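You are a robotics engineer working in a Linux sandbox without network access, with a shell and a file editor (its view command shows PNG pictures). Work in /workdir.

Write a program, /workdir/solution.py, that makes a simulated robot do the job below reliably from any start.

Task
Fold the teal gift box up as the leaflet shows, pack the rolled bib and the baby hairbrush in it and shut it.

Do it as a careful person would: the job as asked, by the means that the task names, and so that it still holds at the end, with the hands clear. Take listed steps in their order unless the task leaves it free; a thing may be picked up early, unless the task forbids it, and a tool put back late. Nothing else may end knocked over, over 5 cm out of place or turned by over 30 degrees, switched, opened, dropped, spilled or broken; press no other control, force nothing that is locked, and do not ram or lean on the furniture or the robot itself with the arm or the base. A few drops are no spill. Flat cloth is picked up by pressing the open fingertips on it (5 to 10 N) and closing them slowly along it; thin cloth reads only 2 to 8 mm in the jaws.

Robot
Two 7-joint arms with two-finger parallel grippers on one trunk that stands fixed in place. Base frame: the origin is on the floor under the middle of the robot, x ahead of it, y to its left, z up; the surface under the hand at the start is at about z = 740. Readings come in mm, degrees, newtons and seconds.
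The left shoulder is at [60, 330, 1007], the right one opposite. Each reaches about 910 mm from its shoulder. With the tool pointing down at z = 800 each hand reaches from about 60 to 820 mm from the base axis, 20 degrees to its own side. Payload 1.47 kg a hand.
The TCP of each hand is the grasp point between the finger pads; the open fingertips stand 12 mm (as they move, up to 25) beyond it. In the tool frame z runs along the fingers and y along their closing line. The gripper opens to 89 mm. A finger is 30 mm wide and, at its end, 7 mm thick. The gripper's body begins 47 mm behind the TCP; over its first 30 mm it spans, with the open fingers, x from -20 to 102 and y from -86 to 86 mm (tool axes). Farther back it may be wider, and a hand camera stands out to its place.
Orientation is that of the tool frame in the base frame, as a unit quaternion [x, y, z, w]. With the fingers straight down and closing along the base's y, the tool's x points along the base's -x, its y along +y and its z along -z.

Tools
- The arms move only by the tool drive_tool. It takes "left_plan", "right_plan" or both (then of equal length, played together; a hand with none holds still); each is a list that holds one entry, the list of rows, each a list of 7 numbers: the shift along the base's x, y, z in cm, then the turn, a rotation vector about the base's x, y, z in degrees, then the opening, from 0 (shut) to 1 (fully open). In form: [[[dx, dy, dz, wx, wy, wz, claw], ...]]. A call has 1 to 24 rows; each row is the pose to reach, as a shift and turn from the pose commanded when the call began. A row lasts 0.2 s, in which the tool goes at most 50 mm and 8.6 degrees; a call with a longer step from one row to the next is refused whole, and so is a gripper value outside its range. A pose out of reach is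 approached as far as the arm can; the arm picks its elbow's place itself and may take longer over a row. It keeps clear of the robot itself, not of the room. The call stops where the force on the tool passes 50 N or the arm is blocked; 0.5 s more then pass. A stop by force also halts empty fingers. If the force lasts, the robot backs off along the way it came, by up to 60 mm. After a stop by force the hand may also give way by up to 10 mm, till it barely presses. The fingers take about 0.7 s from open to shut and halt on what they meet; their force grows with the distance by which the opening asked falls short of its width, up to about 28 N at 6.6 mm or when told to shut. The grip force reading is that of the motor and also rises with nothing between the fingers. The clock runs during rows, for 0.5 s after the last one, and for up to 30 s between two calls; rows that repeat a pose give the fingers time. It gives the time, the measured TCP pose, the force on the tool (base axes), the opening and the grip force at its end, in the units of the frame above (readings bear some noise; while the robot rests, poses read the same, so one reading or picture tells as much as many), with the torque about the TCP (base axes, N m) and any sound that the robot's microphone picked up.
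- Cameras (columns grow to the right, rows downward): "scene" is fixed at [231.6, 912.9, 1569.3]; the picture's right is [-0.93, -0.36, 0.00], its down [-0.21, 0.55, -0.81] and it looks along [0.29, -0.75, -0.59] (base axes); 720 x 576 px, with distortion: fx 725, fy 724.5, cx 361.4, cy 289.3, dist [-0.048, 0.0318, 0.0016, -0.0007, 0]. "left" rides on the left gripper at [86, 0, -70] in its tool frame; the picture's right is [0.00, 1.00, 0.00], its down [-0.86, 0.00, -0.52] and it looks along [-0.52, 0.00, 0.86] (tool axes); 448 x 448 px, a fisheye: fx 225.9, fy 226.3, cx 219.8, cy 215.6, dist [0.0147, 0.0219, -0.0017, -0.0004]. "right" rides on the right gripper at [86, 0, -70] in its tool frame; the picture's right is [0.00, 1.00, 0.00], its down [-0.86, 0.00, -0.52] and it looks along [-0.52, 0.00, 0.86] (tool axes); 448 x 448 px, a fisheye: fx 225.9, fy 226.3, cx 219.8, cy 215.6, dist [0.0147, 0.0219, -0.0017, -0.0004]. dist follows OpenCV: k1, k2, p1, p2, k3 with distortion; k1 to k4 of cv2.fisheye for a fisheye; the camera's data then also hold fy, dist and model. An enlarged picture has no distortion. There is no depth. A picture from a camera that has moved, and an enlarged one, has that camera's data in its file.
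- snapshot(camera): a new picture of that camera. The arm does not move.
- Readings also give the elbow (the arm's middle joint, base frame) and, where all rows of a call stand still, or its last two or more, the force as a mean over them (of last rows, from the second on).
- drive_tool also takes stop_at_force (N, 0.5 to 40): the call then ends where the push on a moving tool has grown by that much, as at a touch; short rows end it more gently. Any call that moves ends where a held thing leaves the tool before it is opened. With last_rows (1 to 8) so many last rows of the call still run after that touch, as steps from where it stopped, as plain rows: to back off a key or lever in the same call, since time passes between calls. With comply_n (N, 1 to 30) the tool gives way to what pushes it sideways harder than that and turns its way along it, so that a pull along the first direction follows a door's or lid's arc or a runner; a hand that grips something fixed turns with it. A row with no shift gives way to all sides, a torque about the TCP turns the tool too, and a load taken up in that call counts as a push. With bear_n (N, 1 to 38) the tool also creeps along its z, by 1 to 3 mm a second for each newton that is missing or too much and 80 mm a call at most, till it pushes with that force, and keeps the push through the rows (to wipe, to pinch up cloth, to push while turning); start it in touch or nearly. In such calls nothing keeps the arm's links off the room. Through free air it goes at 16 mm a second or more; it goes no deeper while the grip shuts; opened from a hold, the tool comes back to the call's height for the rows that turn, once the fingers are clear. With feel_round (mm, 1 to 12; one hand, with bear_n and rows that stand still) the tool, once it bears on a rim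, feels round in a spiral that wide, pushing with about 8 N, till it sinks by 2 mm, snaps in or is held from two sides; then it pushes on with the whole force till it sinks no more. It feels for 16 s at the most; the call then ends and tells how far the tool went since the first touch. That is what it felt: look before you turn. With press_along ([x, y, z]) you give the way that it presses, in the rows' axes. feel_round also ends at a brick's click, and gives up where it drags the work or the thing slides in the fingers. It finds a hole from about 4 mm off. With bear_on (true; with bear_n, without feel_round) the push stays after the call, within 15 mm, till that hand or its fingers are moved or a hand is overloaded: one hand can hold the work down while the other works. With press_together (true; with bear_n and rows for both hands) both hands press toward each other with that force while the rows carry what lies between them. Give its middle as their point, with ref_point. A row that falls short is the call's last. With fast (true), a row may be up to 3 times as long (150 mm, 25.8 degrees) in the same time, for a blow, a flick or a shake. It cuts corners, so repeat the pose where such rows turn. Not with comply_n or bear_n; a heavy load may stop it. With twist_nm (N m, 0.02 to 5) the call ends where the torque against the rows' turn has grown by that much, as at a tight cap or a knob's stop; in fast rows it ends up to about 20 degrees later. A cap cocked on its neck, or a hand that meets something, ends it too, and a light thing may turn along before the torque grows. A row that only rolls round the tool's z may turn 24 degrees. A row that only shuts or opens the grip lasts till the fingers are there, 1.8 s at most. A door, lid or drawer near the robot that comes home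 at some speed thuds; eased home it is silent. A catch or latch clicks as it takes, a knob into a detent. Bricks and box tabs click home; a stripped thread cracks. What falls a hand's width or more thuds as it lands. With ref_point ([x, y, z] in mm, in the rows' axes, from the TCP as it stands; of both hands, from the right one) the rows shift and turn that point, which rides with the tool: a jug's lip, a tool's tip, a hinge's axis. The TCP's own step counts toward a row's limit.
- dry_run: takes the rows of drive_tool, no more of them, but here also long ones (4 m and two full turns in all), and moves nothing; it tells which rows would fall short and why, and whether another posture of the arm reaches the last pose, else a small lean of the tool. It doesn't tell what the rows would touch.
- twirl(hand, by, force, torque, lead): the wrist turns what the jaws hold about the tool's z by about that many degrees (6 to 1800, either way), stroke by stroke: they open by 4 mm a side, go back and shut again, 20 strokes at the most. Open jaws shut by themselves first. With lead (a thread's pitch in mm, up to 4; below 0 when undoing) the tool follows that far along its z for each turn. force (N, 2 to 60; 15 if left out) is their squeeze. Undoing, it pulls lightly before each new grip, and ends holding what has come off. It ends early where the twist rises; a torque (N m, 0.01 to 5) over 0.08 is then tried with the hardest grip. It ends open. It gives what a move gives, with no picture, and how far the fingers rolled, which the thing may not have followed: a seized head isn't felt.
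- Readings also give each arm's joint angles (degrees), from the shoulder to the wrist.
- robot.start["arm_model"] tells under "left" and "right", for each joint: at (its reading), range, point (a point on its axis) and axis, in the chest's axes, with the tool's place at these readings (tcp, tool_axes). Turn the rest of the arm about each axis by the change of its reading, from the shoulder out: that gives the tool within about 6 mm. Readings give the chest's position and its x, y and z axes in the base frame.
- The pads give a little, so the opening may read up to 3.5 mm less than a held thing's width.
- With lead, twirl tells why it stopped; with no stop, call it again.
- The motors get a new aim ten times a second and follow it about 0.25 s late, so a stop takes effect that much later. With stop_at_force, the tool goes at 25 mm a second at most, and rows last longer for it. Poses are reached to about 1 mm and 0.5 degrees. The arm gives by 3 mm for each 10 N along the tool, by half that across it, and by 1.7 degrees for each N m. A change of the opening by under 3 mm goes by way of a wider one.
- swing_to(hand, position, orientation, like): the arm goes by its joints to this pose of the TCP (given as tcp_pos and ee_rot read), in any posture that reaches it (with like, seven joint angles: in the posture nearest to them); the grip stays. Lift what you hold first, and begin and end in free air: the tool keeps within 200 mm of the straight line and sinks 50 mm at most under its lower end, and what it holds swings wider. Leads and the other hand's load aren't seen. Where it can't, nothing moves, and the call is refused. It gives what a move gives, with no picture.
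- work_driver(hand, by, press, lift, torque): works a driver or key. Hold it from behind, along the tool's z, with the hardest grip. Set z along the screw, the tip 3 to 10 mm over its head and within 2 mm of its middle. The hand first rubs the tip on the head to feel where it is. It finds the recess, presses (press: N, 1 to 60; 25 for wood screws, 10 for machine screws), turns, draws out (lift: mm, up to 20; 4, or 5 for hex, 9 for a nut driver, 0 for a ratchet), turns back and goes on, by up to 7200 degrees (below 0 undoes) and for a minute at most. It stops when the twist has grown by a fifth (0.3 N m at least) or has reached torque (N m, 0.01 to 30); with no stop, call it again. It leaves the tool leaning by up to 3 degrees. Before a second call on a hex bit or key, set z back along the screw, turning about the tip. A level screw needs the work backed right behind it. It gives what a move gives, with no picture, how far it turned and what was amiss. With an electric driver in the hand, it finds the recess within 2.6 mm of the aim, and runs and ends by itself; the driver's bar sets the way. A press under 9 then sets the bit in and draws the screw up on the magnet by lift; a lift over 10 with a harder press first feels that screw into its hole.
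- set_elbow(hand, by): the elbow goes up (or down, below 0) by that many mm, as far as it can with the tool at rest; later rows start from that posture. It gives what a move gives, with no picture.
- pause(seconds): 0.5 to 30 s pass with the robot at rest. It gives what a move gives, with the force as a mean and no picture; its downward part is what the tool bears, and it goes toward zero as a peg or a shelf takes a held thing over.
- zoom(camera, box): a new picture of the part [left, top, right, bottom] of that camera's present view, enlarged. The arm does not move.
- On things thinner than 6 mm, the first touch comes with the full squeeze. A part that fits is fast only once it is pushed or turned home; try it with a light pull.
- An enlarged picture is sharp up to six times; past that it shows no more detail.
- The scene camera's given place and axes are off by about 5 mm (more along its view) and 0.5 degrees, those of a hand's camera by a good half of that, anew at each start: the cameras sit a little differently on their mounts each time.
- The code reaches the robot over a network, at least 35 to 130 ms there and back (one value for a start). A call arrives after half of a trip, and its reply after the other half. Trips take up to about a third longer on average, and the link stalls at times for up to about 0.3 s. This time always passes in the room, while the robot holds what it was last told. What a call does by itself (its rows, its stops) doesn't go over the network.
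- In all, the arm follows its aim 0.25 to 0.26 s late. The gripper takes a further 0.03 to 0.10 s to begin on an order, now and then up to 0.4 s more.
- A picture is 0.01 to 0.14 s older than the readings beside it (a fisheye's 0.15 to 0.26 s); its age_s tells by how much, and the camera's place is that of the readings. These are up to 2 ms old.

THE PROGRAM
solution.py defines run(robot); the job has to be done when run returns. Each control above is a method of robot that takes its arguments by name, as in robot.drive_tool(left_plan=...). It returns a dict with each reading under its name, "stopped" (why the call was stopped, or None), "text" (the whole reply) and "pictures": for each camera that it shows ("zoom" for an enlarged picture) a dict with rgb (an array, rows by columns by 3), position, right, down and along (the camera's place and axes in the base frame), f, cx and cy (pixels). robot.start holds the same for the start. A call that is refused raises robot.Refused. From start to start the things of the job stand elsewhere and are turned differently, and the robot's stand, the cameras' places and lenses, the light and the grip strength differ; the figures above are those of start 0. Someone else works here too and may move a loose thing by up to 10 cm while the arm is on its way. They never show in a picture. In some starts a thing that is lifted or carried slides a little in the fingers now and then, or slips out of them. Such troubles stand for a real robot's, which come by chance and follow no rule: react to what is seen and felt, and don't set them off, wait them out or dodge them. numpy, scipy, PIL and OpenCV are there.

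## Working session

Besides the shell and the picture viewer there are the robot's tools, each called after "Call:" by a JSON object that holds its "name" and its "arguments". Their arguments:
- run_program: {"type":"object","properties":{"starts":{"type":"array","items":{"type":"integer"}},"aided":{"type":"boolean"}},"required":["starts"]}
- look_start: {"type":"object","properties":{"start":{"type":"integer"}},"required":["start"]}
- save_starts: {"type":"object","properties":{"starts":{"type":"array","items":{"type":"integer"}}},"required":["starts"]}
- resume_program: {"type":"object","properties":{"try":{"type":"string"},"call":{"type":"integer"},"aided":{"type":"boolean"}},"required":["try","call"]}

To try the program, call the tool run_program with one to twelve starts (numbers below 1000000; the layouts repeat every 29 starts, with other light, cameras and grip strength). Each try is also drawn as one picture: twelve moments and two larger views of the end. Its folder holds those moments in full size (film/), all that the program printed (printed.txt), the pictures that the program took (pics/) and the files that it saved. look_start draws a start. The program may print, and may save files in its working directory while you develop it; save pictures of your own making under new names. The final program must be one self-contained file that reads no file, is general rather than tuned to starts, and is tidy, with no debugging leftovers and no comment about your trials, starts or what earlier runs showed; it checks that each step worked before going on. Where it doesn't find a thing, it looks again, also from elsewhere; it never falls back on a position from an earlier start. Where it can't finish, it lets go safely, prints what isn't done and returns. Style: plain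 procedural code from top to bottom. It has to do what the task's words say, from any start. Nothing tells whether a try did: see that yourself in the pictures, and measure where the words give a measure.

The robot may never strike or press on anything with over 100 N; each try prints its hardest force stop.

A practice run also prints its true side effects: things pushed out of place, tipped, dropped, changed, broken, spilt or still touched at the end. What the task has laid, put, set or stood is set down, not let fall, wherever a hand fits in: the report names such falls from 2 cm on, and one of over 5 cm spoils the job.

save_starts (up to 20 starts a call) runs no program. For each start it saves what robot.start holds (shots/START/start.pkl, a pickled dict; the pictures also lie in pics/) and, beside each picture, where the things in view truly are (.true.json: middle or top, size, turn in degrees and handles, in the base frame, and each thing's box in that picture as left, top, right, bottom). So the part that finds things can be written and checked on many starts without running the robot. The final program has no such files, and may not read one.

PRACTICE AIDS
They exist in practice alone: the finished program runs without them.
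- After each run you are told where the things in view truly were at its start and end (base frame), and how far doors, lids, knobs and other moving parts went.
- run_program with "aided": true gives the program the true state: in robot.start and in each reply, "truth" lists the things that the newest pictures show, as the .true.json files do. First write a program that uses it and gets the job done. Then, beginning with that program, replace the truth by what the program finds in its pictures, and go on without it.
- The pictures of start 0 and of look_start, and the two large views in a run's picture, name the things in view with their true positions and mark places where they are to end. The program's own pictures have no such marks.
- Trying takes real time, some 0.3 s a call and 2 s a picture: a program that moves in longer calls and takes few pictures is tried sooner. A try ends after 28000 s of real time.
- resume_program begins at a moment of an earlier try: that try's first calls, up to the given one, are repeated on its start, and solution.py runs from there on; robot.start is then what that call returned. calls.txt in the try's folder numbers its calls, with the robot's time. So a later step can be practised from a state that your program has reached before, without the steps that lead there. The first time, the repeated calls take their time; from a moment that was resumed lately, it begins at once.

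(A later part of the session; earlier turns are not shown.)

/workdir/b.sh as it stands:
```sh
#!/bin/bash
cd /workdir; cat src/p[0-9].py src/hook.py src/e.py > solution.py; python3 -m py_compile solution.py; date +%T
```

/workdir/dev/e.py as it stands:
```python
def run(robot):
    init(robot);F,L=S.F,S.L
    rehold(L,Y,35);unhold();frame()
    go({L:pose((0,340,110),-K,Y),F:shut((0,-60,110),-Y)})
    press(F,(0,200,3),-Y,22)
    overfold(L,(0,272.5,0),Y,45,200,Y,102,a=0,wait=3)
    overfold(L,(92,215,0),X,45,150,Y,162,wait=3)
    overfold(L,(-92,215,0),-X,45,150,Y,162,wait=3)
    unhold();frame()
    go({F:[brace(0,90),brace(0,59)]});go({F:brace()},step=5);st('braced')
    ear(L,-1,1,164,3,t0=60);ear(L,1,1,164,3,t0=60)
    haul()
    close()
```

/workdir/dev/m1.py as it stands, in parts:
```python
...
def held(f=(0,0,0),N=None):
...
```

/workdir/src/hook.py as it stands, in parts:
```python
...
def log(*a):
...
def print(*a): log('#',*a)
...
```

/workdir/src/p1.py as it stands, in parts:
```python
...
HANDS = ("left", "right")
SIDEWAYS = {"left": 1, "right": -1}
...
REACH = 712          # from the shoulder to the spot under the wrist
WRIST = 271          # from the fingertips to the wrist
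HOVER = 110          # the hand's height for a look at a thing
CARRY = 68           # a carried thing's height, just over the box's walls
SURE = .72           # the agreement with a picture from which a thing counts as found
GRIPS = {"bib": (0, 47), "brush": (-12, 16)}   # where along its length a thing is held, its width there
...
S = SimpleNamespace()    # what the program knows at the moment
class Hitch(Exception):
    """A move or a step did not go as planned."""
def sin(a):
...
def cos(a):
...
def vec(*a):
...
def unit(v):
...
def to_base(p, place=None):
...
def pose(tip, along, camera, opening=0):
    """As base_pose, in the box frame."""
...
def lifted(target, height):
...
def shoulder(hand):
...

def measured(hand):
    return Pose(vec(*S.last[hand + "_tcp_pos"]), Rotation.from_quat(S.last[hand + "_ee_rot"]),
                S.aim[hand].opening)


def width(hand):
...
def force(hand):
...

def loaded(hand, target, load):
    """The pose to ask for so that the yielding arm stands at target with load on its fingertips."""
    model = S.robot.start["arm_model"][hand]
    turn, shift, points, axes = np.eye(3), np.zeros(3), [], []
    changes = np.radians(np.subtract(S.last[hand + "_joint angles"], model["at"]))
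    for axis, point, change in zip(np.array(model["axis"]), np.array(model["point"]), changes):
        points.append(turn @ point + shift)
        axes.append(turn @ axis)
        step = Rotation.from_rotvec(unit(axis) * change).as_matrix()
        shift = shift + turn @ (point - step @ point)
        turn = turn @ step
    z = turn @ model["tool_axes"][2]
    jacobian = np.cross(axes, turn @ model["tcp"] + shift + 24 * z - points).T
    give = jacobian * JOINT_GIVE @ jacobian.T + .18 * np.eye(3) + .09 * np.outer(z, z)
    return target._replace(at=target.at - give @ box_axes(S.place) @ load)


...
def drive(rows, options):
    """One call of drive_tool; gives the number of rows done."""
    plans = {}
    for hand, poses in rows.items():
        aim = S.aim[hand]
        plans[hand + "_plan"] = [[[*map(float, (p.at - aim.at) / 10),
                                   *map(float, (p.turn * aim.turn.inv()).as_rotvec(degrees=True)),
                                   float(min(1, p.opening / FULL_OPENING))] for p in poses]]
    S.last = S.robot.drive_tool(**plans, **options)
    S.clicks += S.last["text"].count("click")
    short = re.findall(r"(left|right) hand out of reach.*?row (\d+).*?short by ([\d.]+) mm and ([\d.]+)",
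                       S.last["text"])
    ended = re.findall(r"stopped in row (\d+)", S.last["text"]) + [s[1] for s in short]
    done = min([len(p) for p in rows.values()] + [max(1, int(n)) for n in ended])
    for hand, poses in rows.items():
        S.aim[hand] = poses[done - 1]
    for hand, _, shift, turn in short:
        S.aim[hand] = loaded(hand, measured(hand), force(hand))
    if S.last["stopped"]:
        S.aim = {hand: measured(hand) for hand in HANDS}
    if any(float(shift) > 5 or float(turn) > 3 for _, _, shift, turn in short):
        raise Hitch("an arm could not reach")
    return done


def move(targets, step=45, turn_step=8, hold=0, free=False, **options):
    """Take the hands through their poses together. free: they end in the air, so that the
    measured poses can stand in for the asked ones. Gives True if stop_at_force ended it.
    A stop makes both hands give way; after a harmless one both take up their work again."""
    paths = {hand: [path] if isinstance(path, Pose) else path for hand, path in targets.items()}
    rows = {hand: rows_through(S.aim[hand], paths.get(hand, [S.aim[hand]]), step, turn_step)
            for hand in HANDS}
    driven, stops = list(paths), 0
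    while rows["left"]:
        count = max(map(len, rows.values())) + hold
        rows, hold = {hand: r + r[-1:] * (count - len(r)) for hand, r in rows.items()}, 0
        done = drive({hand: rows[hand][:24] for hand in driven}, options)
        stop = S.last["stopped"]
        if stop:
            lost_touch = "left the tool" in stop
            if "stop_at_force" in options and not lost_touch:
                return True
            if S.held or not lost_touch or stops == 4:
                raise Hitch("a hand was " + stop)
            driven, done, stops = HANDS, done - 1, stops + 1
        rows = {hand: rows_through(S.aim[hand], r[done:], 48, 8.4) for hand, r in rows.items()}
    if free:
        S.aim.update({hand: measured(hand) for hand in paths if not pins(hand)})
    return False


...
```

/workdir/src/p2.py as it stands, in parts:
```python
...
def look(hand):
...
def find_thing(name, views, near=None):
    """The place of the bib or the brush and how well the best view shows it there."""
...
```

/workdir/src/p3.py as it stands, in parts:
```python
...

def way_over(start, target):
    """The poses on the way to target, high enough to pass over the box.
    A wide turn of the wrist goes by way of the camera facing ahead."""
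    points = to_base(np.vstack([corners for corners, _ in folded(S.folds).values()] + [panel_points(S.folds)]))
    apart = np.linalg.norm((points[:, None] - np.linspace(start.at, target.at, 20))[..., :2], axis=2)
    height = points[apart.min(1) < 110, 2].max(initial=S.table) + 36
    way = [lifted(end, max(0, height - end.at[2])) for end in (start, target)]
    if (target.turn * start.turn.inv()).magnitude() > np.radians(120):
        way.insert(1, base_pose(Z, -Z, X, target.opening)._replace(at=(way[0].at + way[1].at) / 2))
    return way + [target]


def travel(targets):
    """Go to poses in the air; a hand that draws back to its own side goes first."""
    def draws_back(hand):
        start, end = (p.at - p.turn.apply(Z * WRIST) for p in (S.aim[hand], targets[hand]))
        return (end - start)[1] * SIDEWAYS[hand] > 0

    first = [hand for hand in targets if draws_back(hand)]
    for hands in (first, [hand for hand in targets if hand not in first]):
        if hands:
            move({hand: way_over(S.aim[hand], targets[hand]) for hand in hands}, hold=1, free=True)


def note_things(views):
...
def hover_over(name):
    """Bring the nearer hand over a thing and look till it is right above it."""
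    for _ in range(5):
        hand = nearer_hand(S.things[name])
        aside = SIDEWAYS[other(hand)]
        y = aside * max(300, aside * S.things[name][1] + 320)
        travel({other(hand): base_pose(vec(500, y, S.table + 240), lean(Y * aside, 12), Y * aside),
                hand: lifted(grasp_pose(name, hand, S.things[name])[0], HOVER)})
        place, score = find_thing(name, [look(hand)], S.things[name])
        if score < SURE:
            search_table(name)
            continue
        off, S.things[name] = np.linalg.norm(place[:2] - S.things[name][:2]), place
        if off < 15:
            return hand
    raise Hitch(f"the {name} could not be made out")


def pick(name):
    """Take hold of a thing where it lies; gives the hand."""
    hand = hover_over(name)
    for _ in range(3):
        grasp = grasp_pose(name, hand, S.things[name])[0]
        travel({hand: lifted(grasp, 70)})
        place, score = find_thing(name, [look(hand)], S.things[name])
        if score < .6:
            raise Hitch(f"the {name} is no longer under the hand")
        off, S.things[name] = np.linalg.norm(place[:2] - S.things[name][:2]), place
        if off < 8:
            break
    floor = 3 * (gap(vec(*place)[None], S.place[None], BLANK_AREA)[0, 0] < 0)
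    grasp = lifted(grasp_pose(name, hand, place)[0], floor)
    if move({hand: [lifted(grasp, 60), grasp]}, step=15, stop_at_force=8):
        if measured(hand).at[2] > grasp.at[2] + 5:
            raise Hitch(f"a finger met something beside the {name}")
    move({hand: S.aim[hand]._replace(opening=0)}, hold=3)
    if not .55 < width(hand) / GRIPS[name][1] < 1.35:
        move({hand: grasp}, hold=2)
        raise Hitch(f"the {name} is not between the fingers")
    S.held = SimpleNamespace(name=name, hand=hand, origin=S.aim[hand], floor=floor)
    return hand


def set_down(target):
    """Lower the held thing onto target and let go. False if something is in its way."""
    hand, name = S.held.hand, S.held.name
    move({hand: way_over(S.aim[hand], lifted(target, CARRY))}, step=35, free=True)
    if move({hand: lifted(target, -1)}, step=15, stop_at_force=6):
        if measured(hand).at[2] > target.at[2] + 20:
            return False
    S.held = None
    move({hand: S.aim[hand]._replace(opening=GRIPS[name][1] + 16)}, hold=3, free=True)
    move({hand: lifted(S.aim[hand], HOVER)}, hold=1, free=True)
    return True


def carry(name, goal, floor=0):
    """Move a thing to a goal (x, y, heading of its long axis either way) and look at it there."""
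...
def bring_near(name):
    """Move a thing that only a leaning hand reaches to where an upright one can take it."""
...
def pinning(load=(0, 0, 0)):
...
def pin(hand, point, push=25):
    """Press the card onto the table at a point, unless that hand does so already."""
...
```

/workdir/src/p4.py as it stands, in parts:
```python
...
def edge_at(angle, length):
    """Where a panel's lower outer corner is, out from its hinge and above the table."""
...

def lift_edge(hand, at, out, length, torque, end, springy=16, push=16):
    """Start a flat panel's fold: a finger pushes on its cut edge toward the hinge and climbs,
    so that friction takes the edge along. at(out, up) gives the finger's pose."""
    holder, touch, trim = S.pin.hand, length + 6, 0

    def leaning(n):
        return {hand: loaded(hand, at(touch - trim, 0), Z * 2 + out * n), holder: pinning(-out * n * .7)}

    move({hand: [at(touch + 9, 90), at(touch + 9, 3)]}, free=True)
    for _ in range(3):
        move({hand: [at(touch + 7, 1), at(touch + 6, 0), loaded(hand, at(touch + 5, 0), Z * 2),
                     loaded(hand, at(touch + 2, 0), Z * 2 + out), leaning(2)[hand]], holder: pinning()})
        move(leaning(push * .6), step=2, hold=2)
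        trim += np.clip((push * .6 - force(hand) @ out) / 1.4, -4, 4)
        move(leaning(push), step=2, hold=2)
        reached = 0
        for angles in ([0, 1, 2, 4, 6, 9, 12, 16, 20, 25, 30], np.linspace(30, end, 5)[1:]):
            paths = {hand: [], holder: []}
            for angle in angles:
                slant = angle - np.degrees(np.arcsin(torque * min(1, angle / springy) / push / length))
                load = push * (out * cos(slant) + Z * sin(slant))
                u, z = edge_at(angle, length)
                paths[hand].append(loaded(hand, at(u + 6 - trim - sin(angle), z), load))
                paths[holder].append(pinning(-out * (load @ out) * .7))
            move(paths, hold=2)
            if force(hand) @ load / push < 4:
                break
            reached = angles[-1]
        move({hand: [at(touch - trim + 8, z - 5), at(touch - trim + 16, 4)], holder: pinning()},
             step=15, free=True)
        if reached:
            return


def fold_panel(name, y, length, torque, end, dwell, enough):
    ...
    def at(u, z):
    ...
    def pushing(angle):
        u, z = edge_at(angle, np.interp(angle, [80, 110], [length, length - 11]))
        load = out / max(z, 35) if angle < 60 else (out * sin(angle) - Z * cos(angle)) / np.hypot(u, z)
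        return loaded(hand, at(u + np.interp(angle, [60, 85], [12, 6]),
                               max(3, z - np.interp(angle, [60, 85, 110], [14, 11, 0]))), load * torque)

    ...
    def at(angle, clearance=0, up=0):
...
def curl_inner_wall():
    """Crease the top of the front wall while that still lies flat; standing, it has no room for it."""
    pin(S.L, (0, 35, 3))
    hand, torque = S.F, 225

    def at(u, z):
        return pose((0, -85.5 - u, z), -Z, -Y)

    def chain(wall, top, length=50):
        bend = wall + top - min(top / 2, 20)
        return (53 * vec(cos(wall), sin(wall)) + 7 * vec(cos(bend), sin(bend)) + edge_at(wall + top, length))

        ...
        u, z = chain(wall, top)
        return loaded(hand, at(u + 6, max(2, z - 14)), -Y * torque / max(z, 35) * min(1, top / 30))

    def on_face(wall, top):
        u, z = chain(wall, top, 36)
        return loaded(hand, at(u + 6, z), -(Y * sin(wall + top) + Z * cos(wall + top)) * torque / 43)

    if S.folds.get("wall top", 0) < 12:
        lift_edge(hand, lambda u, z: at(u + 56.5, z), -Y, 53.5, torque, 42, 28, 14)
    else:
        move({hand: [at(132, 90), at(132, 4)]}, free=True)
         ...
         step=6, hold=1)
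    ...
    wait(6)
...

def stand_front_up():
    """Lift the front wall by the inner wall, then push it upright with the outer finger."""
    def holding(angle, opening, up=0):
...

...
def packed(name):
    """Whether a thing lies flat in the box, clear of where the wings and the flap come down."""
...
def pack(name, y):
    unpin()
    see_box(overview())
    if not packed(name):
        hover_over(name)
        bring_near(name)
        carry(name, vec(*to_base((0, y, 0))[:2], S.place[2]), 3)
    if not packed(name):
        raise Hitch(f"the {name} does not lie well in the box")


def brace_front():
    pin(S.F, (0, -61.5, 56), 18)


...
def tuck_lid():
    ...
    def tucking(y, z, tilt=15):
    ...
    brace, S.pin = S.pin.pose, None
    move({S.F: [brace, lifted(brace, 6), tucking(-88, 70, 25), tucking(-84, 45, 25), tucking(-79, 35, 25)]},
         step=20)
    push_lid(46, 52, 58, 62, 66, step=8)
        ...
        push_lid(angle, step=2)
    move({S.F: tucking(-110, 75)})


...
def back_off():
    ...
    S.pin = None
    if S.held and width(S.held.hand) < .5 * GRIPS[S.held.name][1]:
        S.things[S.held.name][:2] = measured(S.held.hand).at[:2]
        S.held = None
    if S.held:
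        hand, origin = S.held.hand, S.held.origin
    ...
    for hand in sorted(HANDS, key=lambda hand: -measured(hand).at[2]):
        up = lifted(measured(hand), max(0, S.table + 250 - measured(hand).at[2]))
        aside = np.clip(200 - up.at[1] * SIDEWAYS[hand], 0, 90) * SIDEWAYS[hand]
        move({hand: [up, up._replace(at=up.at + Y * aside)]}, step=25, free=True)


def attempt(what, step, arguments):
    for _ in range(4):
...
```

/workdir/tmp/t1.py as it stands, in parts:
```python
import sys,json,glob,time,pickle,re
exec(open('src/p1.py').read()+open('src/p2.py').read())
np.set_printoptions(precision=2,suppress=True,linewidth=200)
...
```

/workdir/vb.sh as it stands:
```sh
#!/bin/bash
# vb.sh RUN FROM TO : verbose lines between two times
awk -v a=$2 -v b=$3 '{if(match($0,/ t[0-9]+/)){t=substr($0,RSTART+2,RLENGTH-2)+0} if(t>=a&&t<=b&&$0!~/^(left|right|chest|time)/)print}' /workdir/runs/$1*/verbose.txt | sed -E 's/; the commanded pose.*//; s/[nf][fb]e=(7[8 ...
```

```bash
cd /workdir && cp -r src /tmp/src_057 && python3 - <<'E'
def sub(p,*pairs):
    s=open(p).read()
    for a,b in pairs:
        assert s.count(a)==1,(p,a,s.count(a))
        s=s.replace(a,b)
    open(p,'w').write(s)
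sub('src/p1.py',
('SURE = .72 ','SURE = .75 '),
('''def measured(hand):
''','''def reachable(hand, target):
    """The pose, leaning toward the shoulder as far as it has to for the arm to reach it."""
    for _ in range(20):
        arm = target.at - target.turn.apply(Z * (WRIST - 25)) - shoulder(hand)
        if np.linalg.norm(arm) < REACH + 3:
            break
        target = target._replace(turn=Rotation.from_rotvec(unit(np.cross(arm, Z)) * .035) * target.turn)
    return target


def measured(hand):
'''),
('''def loaded(hand, target, load):
''','''def bears(hand):
    return hand + "_still pressing with" in S.last


def loaded(hand, target, load):
'''),
('''        S.aim = {hand: measured(hand) for hand in HANDS}
    if any(''','''        S.aim.update({hand: measured(hand) for hand in HANDS if not bears(hand)})
    if any('''),
('''            driven, done, stops = HANDS, done - 1, stops + 1
''','''            driven = [hand for hand in HANDS if hand in paths or not bears(hand)]
            done, stops = done - 1, stops + 1
'''))
sub('src/p3.py',
('''def way_over(start, target):
''','''def way_over(hand, target):
'''),
('''    points = to_base(np.vstack([corners''','''    start = S.aim[hand]
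    points = to_base(np.vstack([corners'''),
('''    return way + [target]
''','''    return [reachable(hand, p) for p in way + [target]]
'''),
('way_over(S.aim[hand], targets[hand])','way_over(hand, targets[hand])'),
('way_over(S.aim[hand], lifted(target, CARRY))','way_over(hand, lifted(target, CARRY))'),
('''        if score < .6:
            raise Hitch(f"the {name} is no longer''','''        if score < SURE:
            raise Hitch(f"the {name} is no longer'''),
('''    if score < .6:
        raise Hitch(f"the {name} is not where''','''    if score < SURE:
        raise Hitch(f"the {name} is not where'''),
('''    move({hand: lifted(S.aim[hand], HOVER)}, hold=1, free=True)
''','''    move({hand: reachable(hand, lifted(S.aim[hand], HOVER))}, hold=1, free=True)
'''))
sub('src/p4.py',
('''def lift_edge(hand, at, out, length, torque, end, springy=16, push=16):
    """Start a flat panel's fold: a finger pushes on its cut edge toward the hinge and climbs,
    so that friction takes the edge along. at(out, up) gives the finger's pose."""
''','''def lift_edge(hand, at, out, length, torque, end, springy=16, push=16, rise=0):
    """Start a flat panel's fold: a finger pushes on its cut edge toward the hinge and climbs,
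    so that friction takes the edge along. at(out, up) gives the finger's pose. The wall on
    which the panel hangs may rise with it by an angle."""
'''),
('''np.linspace(30, end, 5)[1:]):''','''np.linspace(30, end, 7)[1:]):'''),
('''                slant = angle - np.degrees(np.arcsin(torque * min(1, angle / springy) / push / length))
                load = push * (out * cos(slant) + Z * sin(slant))
                u, z = edge_at(angle, length)
''','''                wall = np.interp(angle, [24, 42], [0, rise])
                effort = push * (1 - wall / 33)
                slant = wall + angle - np.degrees(np.arcsin(torque * min(1, angle / springy) / effort / length))
                load = effort * (out * cos(slant) + Z * sin(slant))
                u, z = edge_at(wall + angle, length) + 53 * vec(cos(wall) - 1, sin(wall))
'''),
('''            if force(hand) @ load / push < 4:''','''            if force(hand) @ unit(load) < 4:'''),
('''load = out / max(z, 35) if angle < 60''','''load = out / max(z, 18) if angle < 60'''),
('''53.5, torque, 42, 28, 14)''','''53.5, torque, 54, 28, 14, 13)'''),
('''    """Crease the top of the front wall while that still lies flat; standing, it has no room for it."""
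''','''    """Crease the top of the front wall while that still lies flat; standing, it has no room for it.
    Of the two hinges there, the inner one takes the crease if the wall rises a little with them."""
'''),
('''    stand_front_up()
    flat = ''','''    move({S.L: pinning()}, hold=1, bear_n=S.pin.push - 2, bear_on=True, press_along=[0, 0, -1])
    stand_front_up()
    flat = '''),
('''    pin(S.F, (0, -61.5, 56), 18)
''','''    """Lay the finger's slanting end on the front wall's outer edge: it holds the box down and back."""
    pin(S.F, (0, -78, 50), 18)
'''),
('''[brace, lifted(brace, 6), tucking(-88, 70, 25), tucking(-84, 45, 25), tucking(-79, 35, 25)]},
         step=20)''','''[brace, tucking(-86, 52, 25), tucking(-84, 45, 25), tucking(-79, 35, 25)]}, step=8)'''),
('''    move({S.F: tucking(-110, 75)})
''','''    move({S.F: [tucking(-110, 75), tucking(-105, 40, 25), tucking(-79, 35, 25)]}, step=12)
'''),
('''        up = lifted(measured(hand), max(0, S.table + 250 - measured(hand).at[2]))
        aside = np.clip(200 - up.at[1] * SIDEWAYS[hand], 0, 90) * SIDEWAYS[hand]
        move({hand: [up, up._replace(at=up.at + Y * aside)]}, step=25, free=True)
''','''        up = lifted(measured(hand), max(0, S.table + 250 - measured(hand).at[2]))
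        aside = np.clip(200 - up.at[1] * SIDEWAYS[hand], 0, 90) * SIDEWAYS[hand]
        move({hand: [reachable(hand, p) for p in (up, up._replace(at=up.at + Y * aside))]}, step=25, free=True)
    if slipped:
        note_things([look(slipped)])
'''),
('''    if S.held and width(S.held.hand) < .5 * GRIPS[S.held.name][1]:
        S.things[S.held.name][:2] = measured(S.held.hand).at[:2]
        S.held = None
''','''    slipped = S.held and width(S.held.hand) < .5 * GRIPS[S.held.name][1] and S.held.hand
    if slipped:
        S.things[S.held.name][:2] = measured(slipped).at[:2]
        S.held = None
'''),
('''    if not packed(name):
        hover_over(name)
        bring_near(name)
        carry(name, vec(*to_base((0, y, 0))[:2], S.place[2]), 3)
''','''    hover_over(name)
    bring_near(name)
    carry(name, vec(*to_base((0, y, 0))[:2], S.place[2]), 3)
'''))
E
python3 - <<'E'
import numpy as np
from scipy.spatial.transform import Rotation as R
arm=np.array([700,0,0.]);Z=np.array([0,0,1.]);print(R.from_rotvec(np.cross(arm,Z)/700*.1).apply(Z))
E
python3 rs.py 057_start4 8 10
```

```text
[-0.09983342  0.          0.99500417]
01:21:24
057_start4
204.9
106 204.9 s drive_tool
107 205.1 s snapshot
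```

Call:
{"name": "resume_program", "arguments": {"try": "057_start4", "call": 107, "aided": true}}

```text
start 4: the program ran to its end; ended at 310 s after 56 calls; force stops 0; side effects: gift box is still touched; picture: runs/059_start4/film.png
truly, at the start (base frame, mm): teal gift box middle [600.0, -15.0, 741.0], turned -15.0 degrees; rolled bib middle [565.0, 309.0, 753.0], turned -150.0 degrees; teal gift box inside top [600.0, -14.0, 743.0], turned -15.0 degrees; baby hairbrush middle [537.0, -326.0, 752.0], turned 98.0 degrees; teal gift box inner wall middle [557.0, -172.0, 741.0], turned to -0.0 degrees (shut 90.0, open 0.0); teal gift box wall top middle [564.0, -144.0, 741.0], turned to -0.0 degrees (shut 90.0, open 0.0); teal gift box left front ear middle [454.0, -81.0, 741.0], turned to -0.0 degrees (shut 90.0, open 0.0); teal gift box front wall middle [572.0, -115.0, 741.0], turned to -0.0 degrees (shut 90.0, open 0.0); teal gift box left back ear middle [509.0, 116.0, 741.0], turned to 0.0 degrees (shut 90.0, open 0.0); thumb nut middle [525.0, -460.0, 748.0], turned 90.0 degrees; teal gift box left side middle [481.0, 18.0, 741.0], turned to 0.0 degrees (shut 90.0, open 0.0); teal gift box left lid wing middle [546.0, 212.0, 741.0], turned to 0.0 degrees (shut 90.0, open 0.0); thumb nut middle [525.0, -522.0, 748.0], turned 90.0 degrees; teal gift box right front ear middle [691.0, -147.0, 741.0], turned to -0.0 degrees (shut 90.0, open 0.0); teal gift box back wall middle [627.0, 84.0, 741.0], turned to -0.0 degrees (shut 90.0, open 0.0); teal gift box lid middle [654.0, 179.0, 741.0], turned to 0.0 degrees (shut 90.0, open 0.0)
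truly, at the end (base frame, mm): teal gift box middle [570.0, -10.0, 741.0], turned -6.0 degrees; rolled bib middle [568.0, 407.0, 753.0], turned -179.0 degrees; teal gift box inside top [570.0, -8.0, 743.0], turned -6.0 degrees; baby hairbrush middle [537.0, -326.0, 752.0], turned 98.0 degrees; teal gift box back wall middle [580.0, 93.0, 742.0], turned to 0.2 degrees (shut 90.0, open 0.0); teal gift box left back ear middle [510.0, 74.0, 768.0], turned to 81.6 degrees (shut 90.0, open 0.0); teal gift box right back ear middle [645.0, 61.0, 768.0], turned to 81.3 degrees (shut 90.0, open 0.0); teal gift box left side middle [473.0, 0.0, 768.0], turned to 89.2 degrees (shut 90.0, open 0.0); teal gift box right side middle [666.0, -19.0, 768.0], turned to 89.0 degrees (shut 90.0, open 0.0); teal gift box inner wall middle [563.0, -79.0, 769.0], turned to 96.2 degrees (shut 90.0, open 0.0); teal gift box wall top middle [562.0, -83.0, 795.0], turned to 83.0 degrees (shut 90.0, open 0.0); teal gift box front wall middle [562.0, -86.0, 768.0], turned to 89.5 degrees (shut 90.0, open 0.0); teal gift box left front ear middle [495.0, -76.0, 768.0], turned to 89.6 degrees (shut 90.0, open 0.0); teal gift box right front ear middle [630.0, -89.0, 769.0], turned to 89.6 degrees (shut 90.0, open 0.0); teal gift box lid middle [589.0, 191.0, 742.0], turned to -0.2 degrees (shut 90.0, open 0.0); teal gift box right lid wing middle [701.0, 183.0, 742.0], turned to 0.0 degrees (shut 90.0, open 0.0)
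truly, parts that move: teal gift box inner wall turns from 90 (shut) to 0 (open) degrees: -0 at the start, -3 to 105.4 on the way, 96.2 at the end; teal gift box wall top turns from 90 (shut) to 0 (open) degrees: -0 at the start, -0.1 to 157.6 on the way, 83 at the end; teal gift box left front ear turns from 90 (shut) to 0 (open) degrees: -0 at the start, -17.6 to 144.8 on the way, 89.6 at the end; teal gift box front wall turns from 90 (shut) to 0 (open) degrees: -0 at the start, -0 to 90 on the way, 89.5 at the end; teal gift box left back ear turns from 90 (shut) to 0 (open) degrees: 0 at the start, -17.6 to 143.9 on the way, 81.6 at the end; teal gift box left side turns from 90 (shut) to 0 (open) degrees: 0 at the start, 0 to 142.6 on the way, 89.2 at the end; teal gift box left lid wing turns from 90 (shut) to 0 (open) degrees: 0 at the start, 0 to 0.1 on the way, 0 at the end; teal gift box right front ear turns from 90 (shut) to 0 (open) degrees: -0 at the start, -12.9 to 142.7 on the way, 89.6 at the end
```

```bash
cd /workdir && ./vb.sh 059_start4 224 310 190 | grep -v straighten | sed -E 's/ [nf][fb]e=[0-9]+//g; s/ [nf]s=[0-9]+//g' | cut -c1-140
```

```text
lift_edge:1026 t224|F 1.0 -202.7 0.3 F -2 -13 8|L 0.2 35.5 8.6 F 1 4 22 |box 0 -1 1 y-0.0 t0 
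lift_edge:1028 t225|F 1.0 -202.7 0.3 F -1 -12 6|L 0.2 35.6 8.6 F 2 8 20 |box 0 -1 1 y-0.0 t0 
lift_edge:1040 t228|F 0.4 -194.3 33.3 F 0 -12 3|L 0.1 35.8 8.5 F -2 8 23 |box -1 0 1 y-0.0 t0 fw=4 wt=15 iw=14 
lift_edge:1040 t230|F -1.2 -165.8 57.9 F 1 1 0|L 0.1 35.8 8.6 F 1 4 19 |box -1 0 1 y-0.0 t0 wt=6 iw=-2 
lift_edge:1044 t233|F 0.3 -220.0 3.0 F -0 -0 1|L 0.0 35.7 8.7 F 1 0 22 |box -1 0 1 y-0.0 t0 wt=6 iw=-2 
curl_inner_wall:1152 t236|F 1.5 -182.3 40.5 F -0 -7 2|L 0.4 36.6 8.6 F 0 4 21 |box 0 0 1 y-0.0 t0 wt=37 iw=14 
curl_inner_wall:1154 t239|F 0.7 -144.5 54.4 F -1 -4 2|L 0.4 36.6 8.6 F -0 4 21 |box 0 0 1 y-0.0 t0 fw=9 wt=71 iw=12 
curl_inner_wall:1155 t241|F -0.0 -119.5 38.0 F 1 -2 2|L 0.3 36.6 8.7 F 1 2 21 |box 0 0 1 y-0.0 t0 wt=117 iw=11 
curl_inner_wall:1156 t243|F -1.5 -103.0 14.4 F 2 -1 4|L 0.3 36.6 8.7 F -0 2 22 |box 0 0 1 y-0.0 t0 wt=156 iw=10 
curl_inner_wall:1158 t251|F 2.2 -169.2 96.4 F 0 0 -0|L 0.4 36.6 8.7 F -2 2 22 |box 0 0 1 y-0.0 t0 wt=93 
inspect:974 t253|F -3.0 -41.2 218.8 F 0 1 -0|L 0.4 36.6 8.7 F -0 2 21 |box 0 0 1 y-0.0 t0 wt=93 
  see(curl_inner_wall) t253 [569.1  -8.   -6. ] n322 mis 4/2729 err -0.1 1.0 y0.0/80/80 wt=80/93
== 9 fold the front wall up and lock it t253.4 |box 0 -1 1 y-0.0 t0 wt=93 
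lock_front:1232 t255|F -3.2 -42.8 218.6 F 1 -0 -0|L 0.2 35.4 8.6 F -2 2 23 |box 0 -1 1 y-0.0 t0 wt=93 
stand_front_up:1192 t258|F 0.9 -129.9 168.6 F -0 0 -0|L 0.2 35.4 8.6 F -3 3 24 |box 0 -1 1 y-0.0 t0 wt=93 
stand_front_up:1197 t272|F -4.0 -126.7 33.4 F 0 -1 1 w49.8|L 0.3 35.3 8.6 F -2 1 23 |box 0 -1 1 y-0.0 t0 wt=93 
stand_front_up:1198 t273|F -3.1 -130.0 32.4 F -3 -2 0 w2.8|L 0.3 35.2 8.6 F -1 2 24 |box 0 -1 1 y-0.0 t0 wt=92 iw=-2 
stand_front_up:1199 t276|F -3.1 -107.7 63.2 F -2 -3 -2 w3.2|L 0.4 35.3 8.6 F -1 1 22 |box 0 -1 1 y-0.0 t0 fw=38 wt=76 iw=-3 
stand_front_up:1200 t277|F -2.1 -121.3 49.8 F -1 -2 -0 w2.7|L 0.6 35.5 8.6 F -1 3 24 |box 0 -1 1 y-0.0 t0 fw=19 wt=83 iw=-2 
stand_front_up:1201 t279|F -1.3 -110.2 43.2 F -0 -0 -0 w88.3|L 0.6 35.5 8.6 F -1 2 23 |box 0 -1 1 y-0.0 t0 fw=16 wt=84 
stand_front_up:1202 t280|F -1.6 -93.5 14.4 F 1 -0 0 w88.3|L 0.6 35.5 8.7 F -1 2 24 |box 0 -1 1 y-0.0 t0 fw=11 wt=91 
stand_front_up:1205 t284|F 0.5 -51.0 63.9 F 2 -4 0 w88.7|L 0.6 35.5 8.6 F -1 3 23 |box 0 -1 1 y-0.0 t0 fw=74 wt=84 
stand_front_up:1207 t286|F -1.8 -62.3 54.5 F 0 -2 1 w48.6|L 0.6 35.5 8.6 F -0 2 23 |box 0 -1 1 y-0.0 t0 fw=83 wt=81 iw=2 
roll_inner_wall:1214 t288|F -2.3 -62.4 43.1 F 0 -1 2 w46.1|L 0.6 35.5 8.6 F -1 2 24 |box 0 -1 1 y-0.0 t0 fw=82 wt=96 iw=5 
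roll_inner_wall:1214 t289|F -2.2 -61.5 41.4 F -3 -4 10 w45.5|L 0.6 35.5 8.6 F -1 1 22 |box 0 -1 1 y-0.0 t0 fw=83 wt=93 iw=12 
roll_inner_wall:1214 t290|F -2.0 -60.3 38.0 F -3 -2 14 w44.9|L 0.6 35.5 8.6 F -0 2 22 |box 0 -1 1 y-0.0 t0 fw=84 wt=89 iw=24 
   ! stopped in row 4 (right hand): the held thing left the tool
roll_inner_wall:1214 t292|F -3.7 -60.4 20.2 F 1 0 1 w37.5|L 0.6 35.5 8.6 F -0 2 23 |box 0 -1 1 y-0.0 t0 fw=88 wt=97 iw=40 
roll_inner_wall:1214 t292|F -3.0 -60.9 21.0 F -1 2 1 w37.5|L 0.6 35.5 8.6 F -0 1 22 |box 0 -1 1 y-0.0 t0 fw=88 wt=97 iw=40 
roll_inner_wall:1214 t294|F -2.0 -64.4 11.8 F 0 2 3 w32.1|L 0.6 35.5 8.6 F -1 1 22 |box 0 -1 1 y-0.0 t0 fw=89 wt=98 iw=54 
roll_inner_wall:1217 t296|F -1.3 -65.9 7.0 F -0 2 3 w30.5|L 0.6 35.4 8.6 F -0 3 23 |box 0 -1 1 y-0.0 t0 fw=89 wt=98 iw=60 
roll_inner_wall:1218 t297|F -1.1 -66.2 6.9 F -2 1 4 w27.8|L 0.6 35.4 8.6 F -0 2 22 |box 0 -1 1 y-0.0 t0 fw=89 wt=96 iw=64 
roll_inner_wall:1221 t299|F -1.0 -68.5 7.2 F -5 10 2 w22.7|L 0.6 35.3 8.8 F -0 -7 27 |box 0 -1 1 y-0.0 t0 fw=89 wt=85 iw=80 
roll_inner_wall:1221 t300|F -0.9 -72.4 7.2 F 0 15 1 w14.0|L 0.6 35.3 8.8 F -0 -7 28 |box 0 -1 1 y-0.0 t0 fw=90 wt=70 iw=105 
roll_inner_wall:1221 t302|F -0.6 -75.1 7.2 F -2 12 2 w9.7|L 0.6 35.0 8.8 F 1 -8 28 |box 1 -1 1 y-0.0 t0 fw=90 wt=75 iw=105 
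roll_inner_wall:1225 t304|F -0.7 -75.0 7.0 F -3 -2 5 w9.7|L 0.6 35.0 8.9 F 1 0 21 |box 1 -2 1 y-0.0 t0 fw=90 wt=77 iw=103 
   ! heard: click, click
lock_front:1235 t305|F -0.9 -73.4 8.9 F 0 -1 -0 w45.3|L 0.5 35.0 8.9 F 1 -0 21 |box 1 -2 1 y-0.0 t0 fw=90 wt=83 iw=96 
lock_front:1236 t306|F 0.2 -75.1 85.7 F -1 0 1 w45.3|L 0.5 35.0 8.9 F 1 0 21 |box 1 -2 1 y-0.0 t0 fw=90 wt=83 iw=96 
inspect:974 t310|F -0.8 -38.8 219.5 F -0 0 0|L 0.5 35.0 8.9 F 1 -0 22 |box 1 -2 1 y-0.0 t0 fw=90 wt=83 iw=96 
  see(lock_front) t310 [569.7  -8.9  -5.5] n214 mis 5/2065 err -0.4 1.1 y0.5/89 fw=92/90/89
```

```bash
cd /workdir && python3 - <<'E'
p='src/p4.py';s=open(p).read()
a='''edge_at(wall + angle, length) + 53 * vec(cos(wall) - 1, sin(wall))
'''
assert a in s
s=s.replace(a,'''edge_at(wall + angle, length) + 53 * vec(cos(wall) - 1, sin(wall)) - (0, .6 * wall)
''')
open(p,'w').write(s)
E
echo > src/e.py; ./b.sh
cat > cu.sh <<'E'
#!/bin/bash
# cu.sh RUNGLOB : how the curl went
for d in /workdir/runs/$1*; do T=$(grep "== 8" $d/log.txt | sed -E 's/.* t([0-9]+)\..*/\1/'); [ -z "$T" ] && continue; echo -n "$(basename $d): "; /workdir/vb.sh $(basename $d)/../$(basename $d) $T $((T+60)) 200 2>/dev/null | grep -E "^(lift_edge|curl_inner)" | grep " wt=" | head -5 | sed -E 's/.*t0 //; s/ ?[nf][sfb]e?=[0-9]+//g' | tr '\n' '|'; echo; done
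E
chmod +x cu.sh; sed -i 's#/workdir/runs/$1\*/verbose.txt#$(ls -d /workdir/runs/$1* | head -1)/verbose.txt#' vb.sh; sed -i 's#$(basename $d)/../$(basename $d)#$(basename $d)#' cu.sh; ./cu.sh 057
```

```text
01:26:16
057_start1: fw=2 wt=12 iw=12 |wt=22 iw=19 |wt=6 iw=5 |fw=6 wt=25 iw=19 |fw=10 wt=62 iw=19 |
057_start4: wt=13 iw=13 |wt=17 iw=22 |wt=3 iw=6 |fw=4 wt=21 iw=26 |fw=10 wt=23 iw=64 |
057_start5: wt=12 iw=12 |wt=20 iw=20 |wt=5 iw=5 |fw=7 wt=21 iw=19 |fw=9 wt=59 iw=21 |
057_start8: fw=2 wt=12 iw=12 |wt=22 iw=20 |wt=6 iw=5 |fw=8 wt=19 iw=17 |fw=10 wt=57 iw=21 |
```

Call:
{"name": "run_program", "arguments": {"starts": [5,8,1,4], "aided": true}}

```text
start 5: the program ran to its end; ended at 668 s after 375 calls; force stops 0; side effects: none; picture: runs/060_start5/film.png
truly, at the start (base frame, mm): teal gift box middle [625.0, -52.0, 741.0], turned 22.0 degrees; rolled bib middle [850.0, 233.0, 753.0], turned 38.0 degrees; teal gift box inside top [624.0, -51.0, 743.0], turned 22.0 degrees; baby hairbrush middle [832.0, -454.0, 752.0], turned -1.0 degrees; thumb nut middle [575.0, -634.0, 748.0], turned 90.0 degrees; thumb nut middle [575.0, -572.0, 748.0], turned 90.0 degrees; thumb nut middle [575.0, -696.0, 748.0], turned 90.0 degrees; thumb nut middle [575.0, -510.0, 748.0], turned 90.0 degrees; guide rail middle [538.0, -930.0, 748.0], turned -90.0 degrees
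truly, at the end (base frame, mm): teal gift box wall top middle [574.0, -133.0, 795.0], turned to 86.6 degrees (shut 90.0, open 0.0); teal gift box lid middle [572.0, -53.0, 795.0], turned to 91.5 degrees (shut 90.0, open 0.0); teal gift box lid flap middle [574.0, -125.0, 773.0], turned to 87.1 degrees (shut 90.0, open 0.0); teal gift box inner wall middle [574.0, -130.0, 769.0], turned to 93.9 degrees (shut 90.0, open 0.0); teal gift box front wall middle [574.0, -136.0, 768.0], turned to 89.5 degrees (shut 90.0, open 0.0); teal gift box left side middle [476.0, -61.0, 768.0], turned to 89.2 degrees (shut 90.0, open 0.0); teal gift box back wall middle [571.0, 18.0, 768.0], turned to 88.2 degrees (shut 90.0, open 0.0); teal gift box right side middle [669.0, -57.0, 768.0], turned to 89.2 degrees (shut 90.0, open 0.0)
truly, parts that move: teal gift box lid flap turns from 90 (shut) to 0 (open) degrees: 0 at the start, -0.1 to 107.3 on the way, 87.1 at the end; teal gift box left front ear turns from 90 (shut) to 0 (open) degrees: -0 at the start, -17.7 to 143.7 on the way, 89.6 at the end; teal gift box lid turns from 90 (shut) to 0 (open) degrees: -0 at the start, -5.1 to 91.5 on the way, 91.5 at the end; teal gift box left lid wing turns from 90 (shut) to 0 (open) degrees: 0 at the start, -1.8 to 159.1 on the way, 90.8 at the end; teal gift box left side turns from 90 (shut) to 0 (open) degrees: 0 at the start, 0 to 142.6 on the way, 89.2 at the end; teal gift box right lid wing turns from 90 (shut) to 0 (open) degrees: 0 at the start, 0 to 161 on the way, 92.3 at the end; teal gift box wall top turns from 90 (shut) to 0 (open) degrees: -0 at the start, -0.1 to 154.7 on the way, 86.6 at the end; teal gift box front wall turns from 90 (shut) to 0 (open) degrees: -0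 at the start, -0.1 to 90.5 on the way, 89.5 at the end

start 8: the program ran to its end; ended at 594 s after 318 calls; force stops 0; side effects: none; picture: runs/060_start8/film.png
truly, at the start (base frame, mm): teal gift box middle [615.0, 3.0, 741.0], turned 30.0 degrees; rolled bib middle [571.0, 394.0, 753.0], turned -66.0 degrees; teal gift box inside top [614.0, 4.0, 743.0], turned 30.0 degrees; baby hairbrush middle [564.0, -323.0, 752.0], turned 150.0 degrees; teal gift box left lid wing middle [415.0, 123.0, 741.0], turned to 0.0 degrees (shut 90.0, open 0.0); teal gift box lid flap middle [467.0, 258.0, 741.0], turned to 0.0 degrees (shut 90.0, open 0.0); teal gift box lid middle [514.0, 177.0, 741.0], turned to -0.0 degrees (shut 90.0, open 0.0); teal gift box left back ear middle [457.0, 30.0, 741.0], turned to 0.0 degrees (shut 90.0, open 0.0); teal gift box back wall middle [563.0, 92.0, 741.0], turned to -0.0 degrees (shut 90.0, open 0.0); teal gift box right lid wing middle [609.0, 236.0, 741.0], turned to 0.0 degrees (shut 90.0, open 0.0); teal gift box left front ear middle [560.0, -148.0, 741.0], turned to -0.0 degrees (shut 90.0, open 0.0); teal gift box left side middle [508.0, -59.0, 741.0], turned to 0.0 degrees (shut 90.0, open 0.0); teal gift box right back ear middle [670.0, 153.0, 741.0], turned to 0.0 degrees (shut 90.0, open 0.0); teal gift box front wall middle [667.0, -86.0, 741.0], turned to -0.0 degrees (shut 90.0, open 0.0); teal gift box wall top middle [682.0, -112.0, 741.0], turned to -0.0 degrees (shut 90.0, open 0.0); teal gift box inner wall middle [696.0, -138.0, 741.0], turned to -0.0 degrees (shut 90.0, open 0.0)
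truly, at the end (base frame, mm): teal gift box wall top middle [562.0, -109.0, 795.0], turned to 87.7 degrees (shut 90.0, open 0.0); teal gift box lid middle [558.0, -29.0, 795.0], turned to 91.7 degrees (shut 90.0, open 0.0); teal gift box lid flap middle [562.0, -101.0, 774.0], turned to 87.6 degrees (shut 90.0, open 0.0); teal gift box inner wall middle [562.0, -106.0, 769.0], turned to 91.9 degrees (shut 90.0, open 0.0); teal gift box front wall middle [562.0, -113.0, 768.0], turned to 89.5 degrees (shut 90.0, open 0.0); teal gift box left lid wing middle [466.0, -38.0, 775.0], turned to 90.3 degrees (shut 90.0, open 0.0); teal gift box left side middle [461.0, -41.0, 768.0], turned to 89.3 degrees (shut 90.0, open 0.0); teal gift box right side middle [655.0, -31.0, 768.0], turned to 89.3 degrees (shut 90.0, open 0.0); teal gift box back wall middle [554.0, 41.0, 768.0], turned to 87.8 degrees (shut 90.0, open 0.0); thumb nut middle [525.0, -460.0, 748.0], turned 90.0 degrees; leaflet middle [956.0, 75.0, 873.0], turned -90.0 degrees
truly, parts that move: teal gift box left lid wing turns from 90 (shut) to 0 (open) degrees: 0 at the start, 0 to 158.9 on the way, 90.3 at the end; teal gift box lid flap turns from 90 (shut) to 0 (open) degrees: 0 at the start, -0.1 to 114 on the way, 87.6 at the end; teal gift box lid turns from 90 (shut) to 0 (open) degrees: -0 at the start, -2.3 to 91.7 on the way, 91.7 at the end; teal gift box left back ear turns from 90 (shut) to 0 (open) degrees: 0 at the start, -16.6 to 160.8 on the way, 91.2 at the end; teal gift box back wall turns from 90 (shut) to 0 (open) degrees: -0 at the start, -0.1 to 90.6 on the way, 87.8 at the end; teal gift box right lid wing turns from 90 (shut) to 0 (open) degrees: 0 at the start, 0 to 163 on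 the way, 93.6 at the end; teal gift box left front ear turns from 90 (shut) to 0 (open) degrees: -0 at the start, -16.6 to 145.4 on the way, 89.6 at the end; teal gift box left side turns from 90 (shut) to 0 (open) degrees: 0 at the start, 0 to 142.2 on the way, 89.3 at the end

start 1: the program ran to its end; ended at 651 s after 334 calls; force stops 1, the hardest at 50 N; side effects: none; picture: runs/060_start1/film.png
truly, at the start (base frame, mm): teal gift box middle [597.0, -26.0, 741.0], turned 25.0 degrees; rolled bib middle [760.0, 328.0, 753.0], turned -4.0 degrees; teal gift box inside top [597.0, -24.0, 743.0], turned 25.0 degrees; baby hairbrush middle [623.0, -350.0, 752.0], turned -131.0 degrees; teal gift box left side middle [485.0, -78.0, 741.0], turned to 0.0 degrees (shut 90.0, open 0.0); teal gift box left front ear middle [529.0, -171.0, 741.0], turned to -0.0 degrees (shut 90.0, open 0.0); teal gift box left back ear middle [443.0, 15.0, 741.0], turned to 0.0 degrees (shut 90.0, open 0.0); teal gift box front wall middle [641.0, -120.0, 741.0], turned to -0.0 degrees (shut 90.0, open 0.0); teal gift box wall top middle [653.0, -147.0, 741.0], turned to -0.0 degrees (shut 90.0, open 0.0); teal gift box inner wall middle [666.0, -174.0, 741.0], turned to -0.0 degrees (shut 90.0, open 0.0); teal gift box back wall middle [554.0, 68.0, 741.0], turned to -0.0 degrees (shut 90.0, open 0.0); teal gift box left lid wing middle [410.0, 113.0, 741.0], turned to 0.0 degrees (shut 90.0, open 0.0); thumb nut middle [475.0, -460.0, 748.0], turned 90.0 degrees; teal gift box lid middle [513.0, 157.0, 741.0], turned to 0.0 degrees (shut 90.0, open 0.0)
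truly, at the end (base frame, mm): teal gift box wall top middle [582.0, -109.0, 795.0], turned to 87.9 degrees (shut 90.0, open 0.0); teal gift box lid middle [576.0, -29.0, 796.0], turned to 90.8 degrees (shut 90.0, open 0.0); teal gift box lid flap middle [581.0, -101.0, 776.0], turned to 88.6 degrees (shut 90.0, open 0.0); teal gift box front wall middle [582.0, -112.0, 768.0], turned to 89.5 degrees (shut 90.0, open 0.0); teal gift box left lid wing middle [485.0, -39.0, 776.0], turned to 90.2 degrees (shut 90.0, open 0.0); teal gift box left side middle [480.0, -42.0, 768.0], turned to 89.2 degrees (shut 90.0, open 0.0); teal gift box back wall middle [571.0, 42.0, 768.0], turned to 87.8 degrees (shut 90.0, open 0.0); teal gift box right side middle [673.0, -29.0, 768.0], turned to 89.2 degrees (shut 90.0, open 0.0); leaflet middle [926.0, 32.0, 873.0], turned -79.0 degrees; plain roller middle [630.0, -468.0, 760.0], turned -90.0 degrees
truly, parts that move: teal gift box left side turns from 90 (shut) to 0 (open) degrees: 0 at the start, 0 to 141.8 on the way, 89.2 at the end; teal gift box left front ear turns from 90 (shut) to 0 (open) degrees: -0 at the start, -14.9 to 144.2 on the way, 89.6 at the end; teal gift box left back ear turns from 90 (shut) to 0 (open) degrees: 0 at the start, -14.9 to 166.1 on the way, 91.8 at the end; teal gift box front wall turns from 90 (shut) to 0 (open) degrees: -0 at the start, -0 to 90.5 on the way, 89.5 at the end; teal gift box wall top turns from 90 (shut) to 0 (open) degrees: -0 at the start, -0.1 to 153.6 on the way, 87.9 at the end; teal gift box inner wall turns from 90 (shut) to 0 (open) degrees: -0 at the start, -0 to 108.2 on the way, 91.5 at the end; teal gift box back wall turns from 90 (shut) to 0 (open) degrees: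 -0 at the start, -0.1 to 90.6 on the way, 87.8 at the end; teal gift box left lid wing turns from 90 (shut) to 0 (open) degrees: 0 at the start, 0 to 157.1 on the way, 90.2 at the end

start 4: the program ran to its end; ended at 623 s after 321 calls; force stops 0; side effects: none; picture: runs/060_start4/film.png
truly, at the start (base frame, mm): teal gift box middle [600.0, -15.0, 741.0], turned -15.0 degrees; rolled bib middle [565.0, 309.0, 753.0], turned -150.0 degrees; teal gift box inside top [600.0, -14.0, 743.0], turned -15.0 degrees; baby hairbrush middle [537.0, -326.0, 752.0], turned 98.0 degrees; teal gift box inner wall middle [557.0, -172.0, 741.0], turned to -0.0 degrees (shut 90.0, open 0.0); teal gift box wall top middle [564.0, -144.0, 741.0], turned to -0.0 degrees (shut 90.0, open 0.0); teal gift box left front ear middle [454.0, -81.0, 741.0], turned to -0.0 degrees (shut 90.0, open 0.0); teal gift box front wall middle [572.0, -115.0, 741.0], turned to -0.0 degrees (shut 90.0, open 0.0); teal gift box left back ear middle [509.0, 116.0, 741.0], turned to 0.0 degrees (shut 90.0, open 0.0); thumb nut middle [525.0, -460.0, 748.0], turned 90.0 degrees; teal gift box left side middle [481.0, 18.0, 741.0], turned to 0.0 degrees (shut 90.0, open 0.0); teal gift box left lid wing middle [546.0, 212.0, 741.0], turned to 0.0 degrees (shut 90.0, open 0.0); thumb nut middle [525.0, -522.0, 748.0], turned 90.0 degrees; teal gift box right front ear middle [691.0, -147.0, 741.0], turned to -0.0 degrees (shut 90.0, open 0.0); teal gift box back wall middle [627.0, 84.0, 741.0], turned to -0.0 degrees (shut 90.0, open 0.0); teal gift box lid middle [654.0, 179.0, 741.0], turned to 0.0 degrees (shut 90.0, open 0.0)
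truly, at the end (base frame, mm): teal gift box middle [568.0, -11.0, 741.0], turned -5.0 degrees; teal gift box wall top middle [562.0, -85.0, 795.0], turned to 87.1 degrees (shut 90.0, open 0.0); teal gift box lid middle [568.0, -4.0, 795.0], turned to 91.9 degrees (shut 90.0, open 0.0); teal gift box lid flap middle [562.0, -77.0, 773.0], turned to 87.2 degrees (shut 90.0, open 0.0); teal gift box inner wall middle [562.0, -81.0, 769.0], turned to 92.8 degrees (shut 90.0, open 0.0); teal gift box front wall middle [562.0, -88.0, 768.0], turned to 89.5 degrees (shut 90.0, open 0.0); teal gift box left lid wing middle [476.0, -1.0, 775.0], turned to 90.5 degrees (shut 90.0, open 0.0); teal gift box left side middle [471.0, -4.0, 768.0], turned to 89.3 degrees (shut 90.0, open 0.0); teal gift box right side middle [664.0, -19.0, 768.0], turned to 89.3 degrees (shut 90.0, open 0.0); teal gift box back wall middle [574.0, 66.0, 768.0], turned to 87.8 degrees (shut 90.0, open 0.0); teal gift box left back ear middle [506.0, 66.0, 768.0], turned to 91.0 degrees (shut 90.0, open 0.0)
truly, parts that move: teal gift box inner wall turns from 90 (shut) to 0 (open) degrees: -0 at the start, -0 to 108.6 on the way, 92.8 at the end; teal gift box wall top turns from 90 (shut) to 0 (open) degrees: -0 at the start, -0.1 to 153 on the way, 87.1 at the end; teal gift box left front ear turns from 90 (shut) to 0 (open) degrees: -0 at the start, -18 to 146 on the way, 89.6 at the end; teal gift box front wall turns from 90 (shut) to 0 (open) degrees: -0 at the start, -0.1 to 90.1 on the way, 89.5 at the end; teal gift box left back ear turns from 90 (shut) to 0 (open) degrees: 0 at the start, -17.9 to 164.1 on the way, 91 at the end; teal gift box left side turns from 90 (shut) to 0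 (open) degrees: 0 at the start, 0 to 142.7 on the way, 89.3 at the end; teal gift box left lid wing turns from 90 (shut) to 0 (open) degrees: 0 at the start, 0 to 158.5 on the way, 90.5 at the end; teal gift box right front ear turns from 90 (shut) to 0 (open) degrees: -0 at the start, -12.1 to 142.5 on the way, 89.6 at the end
```

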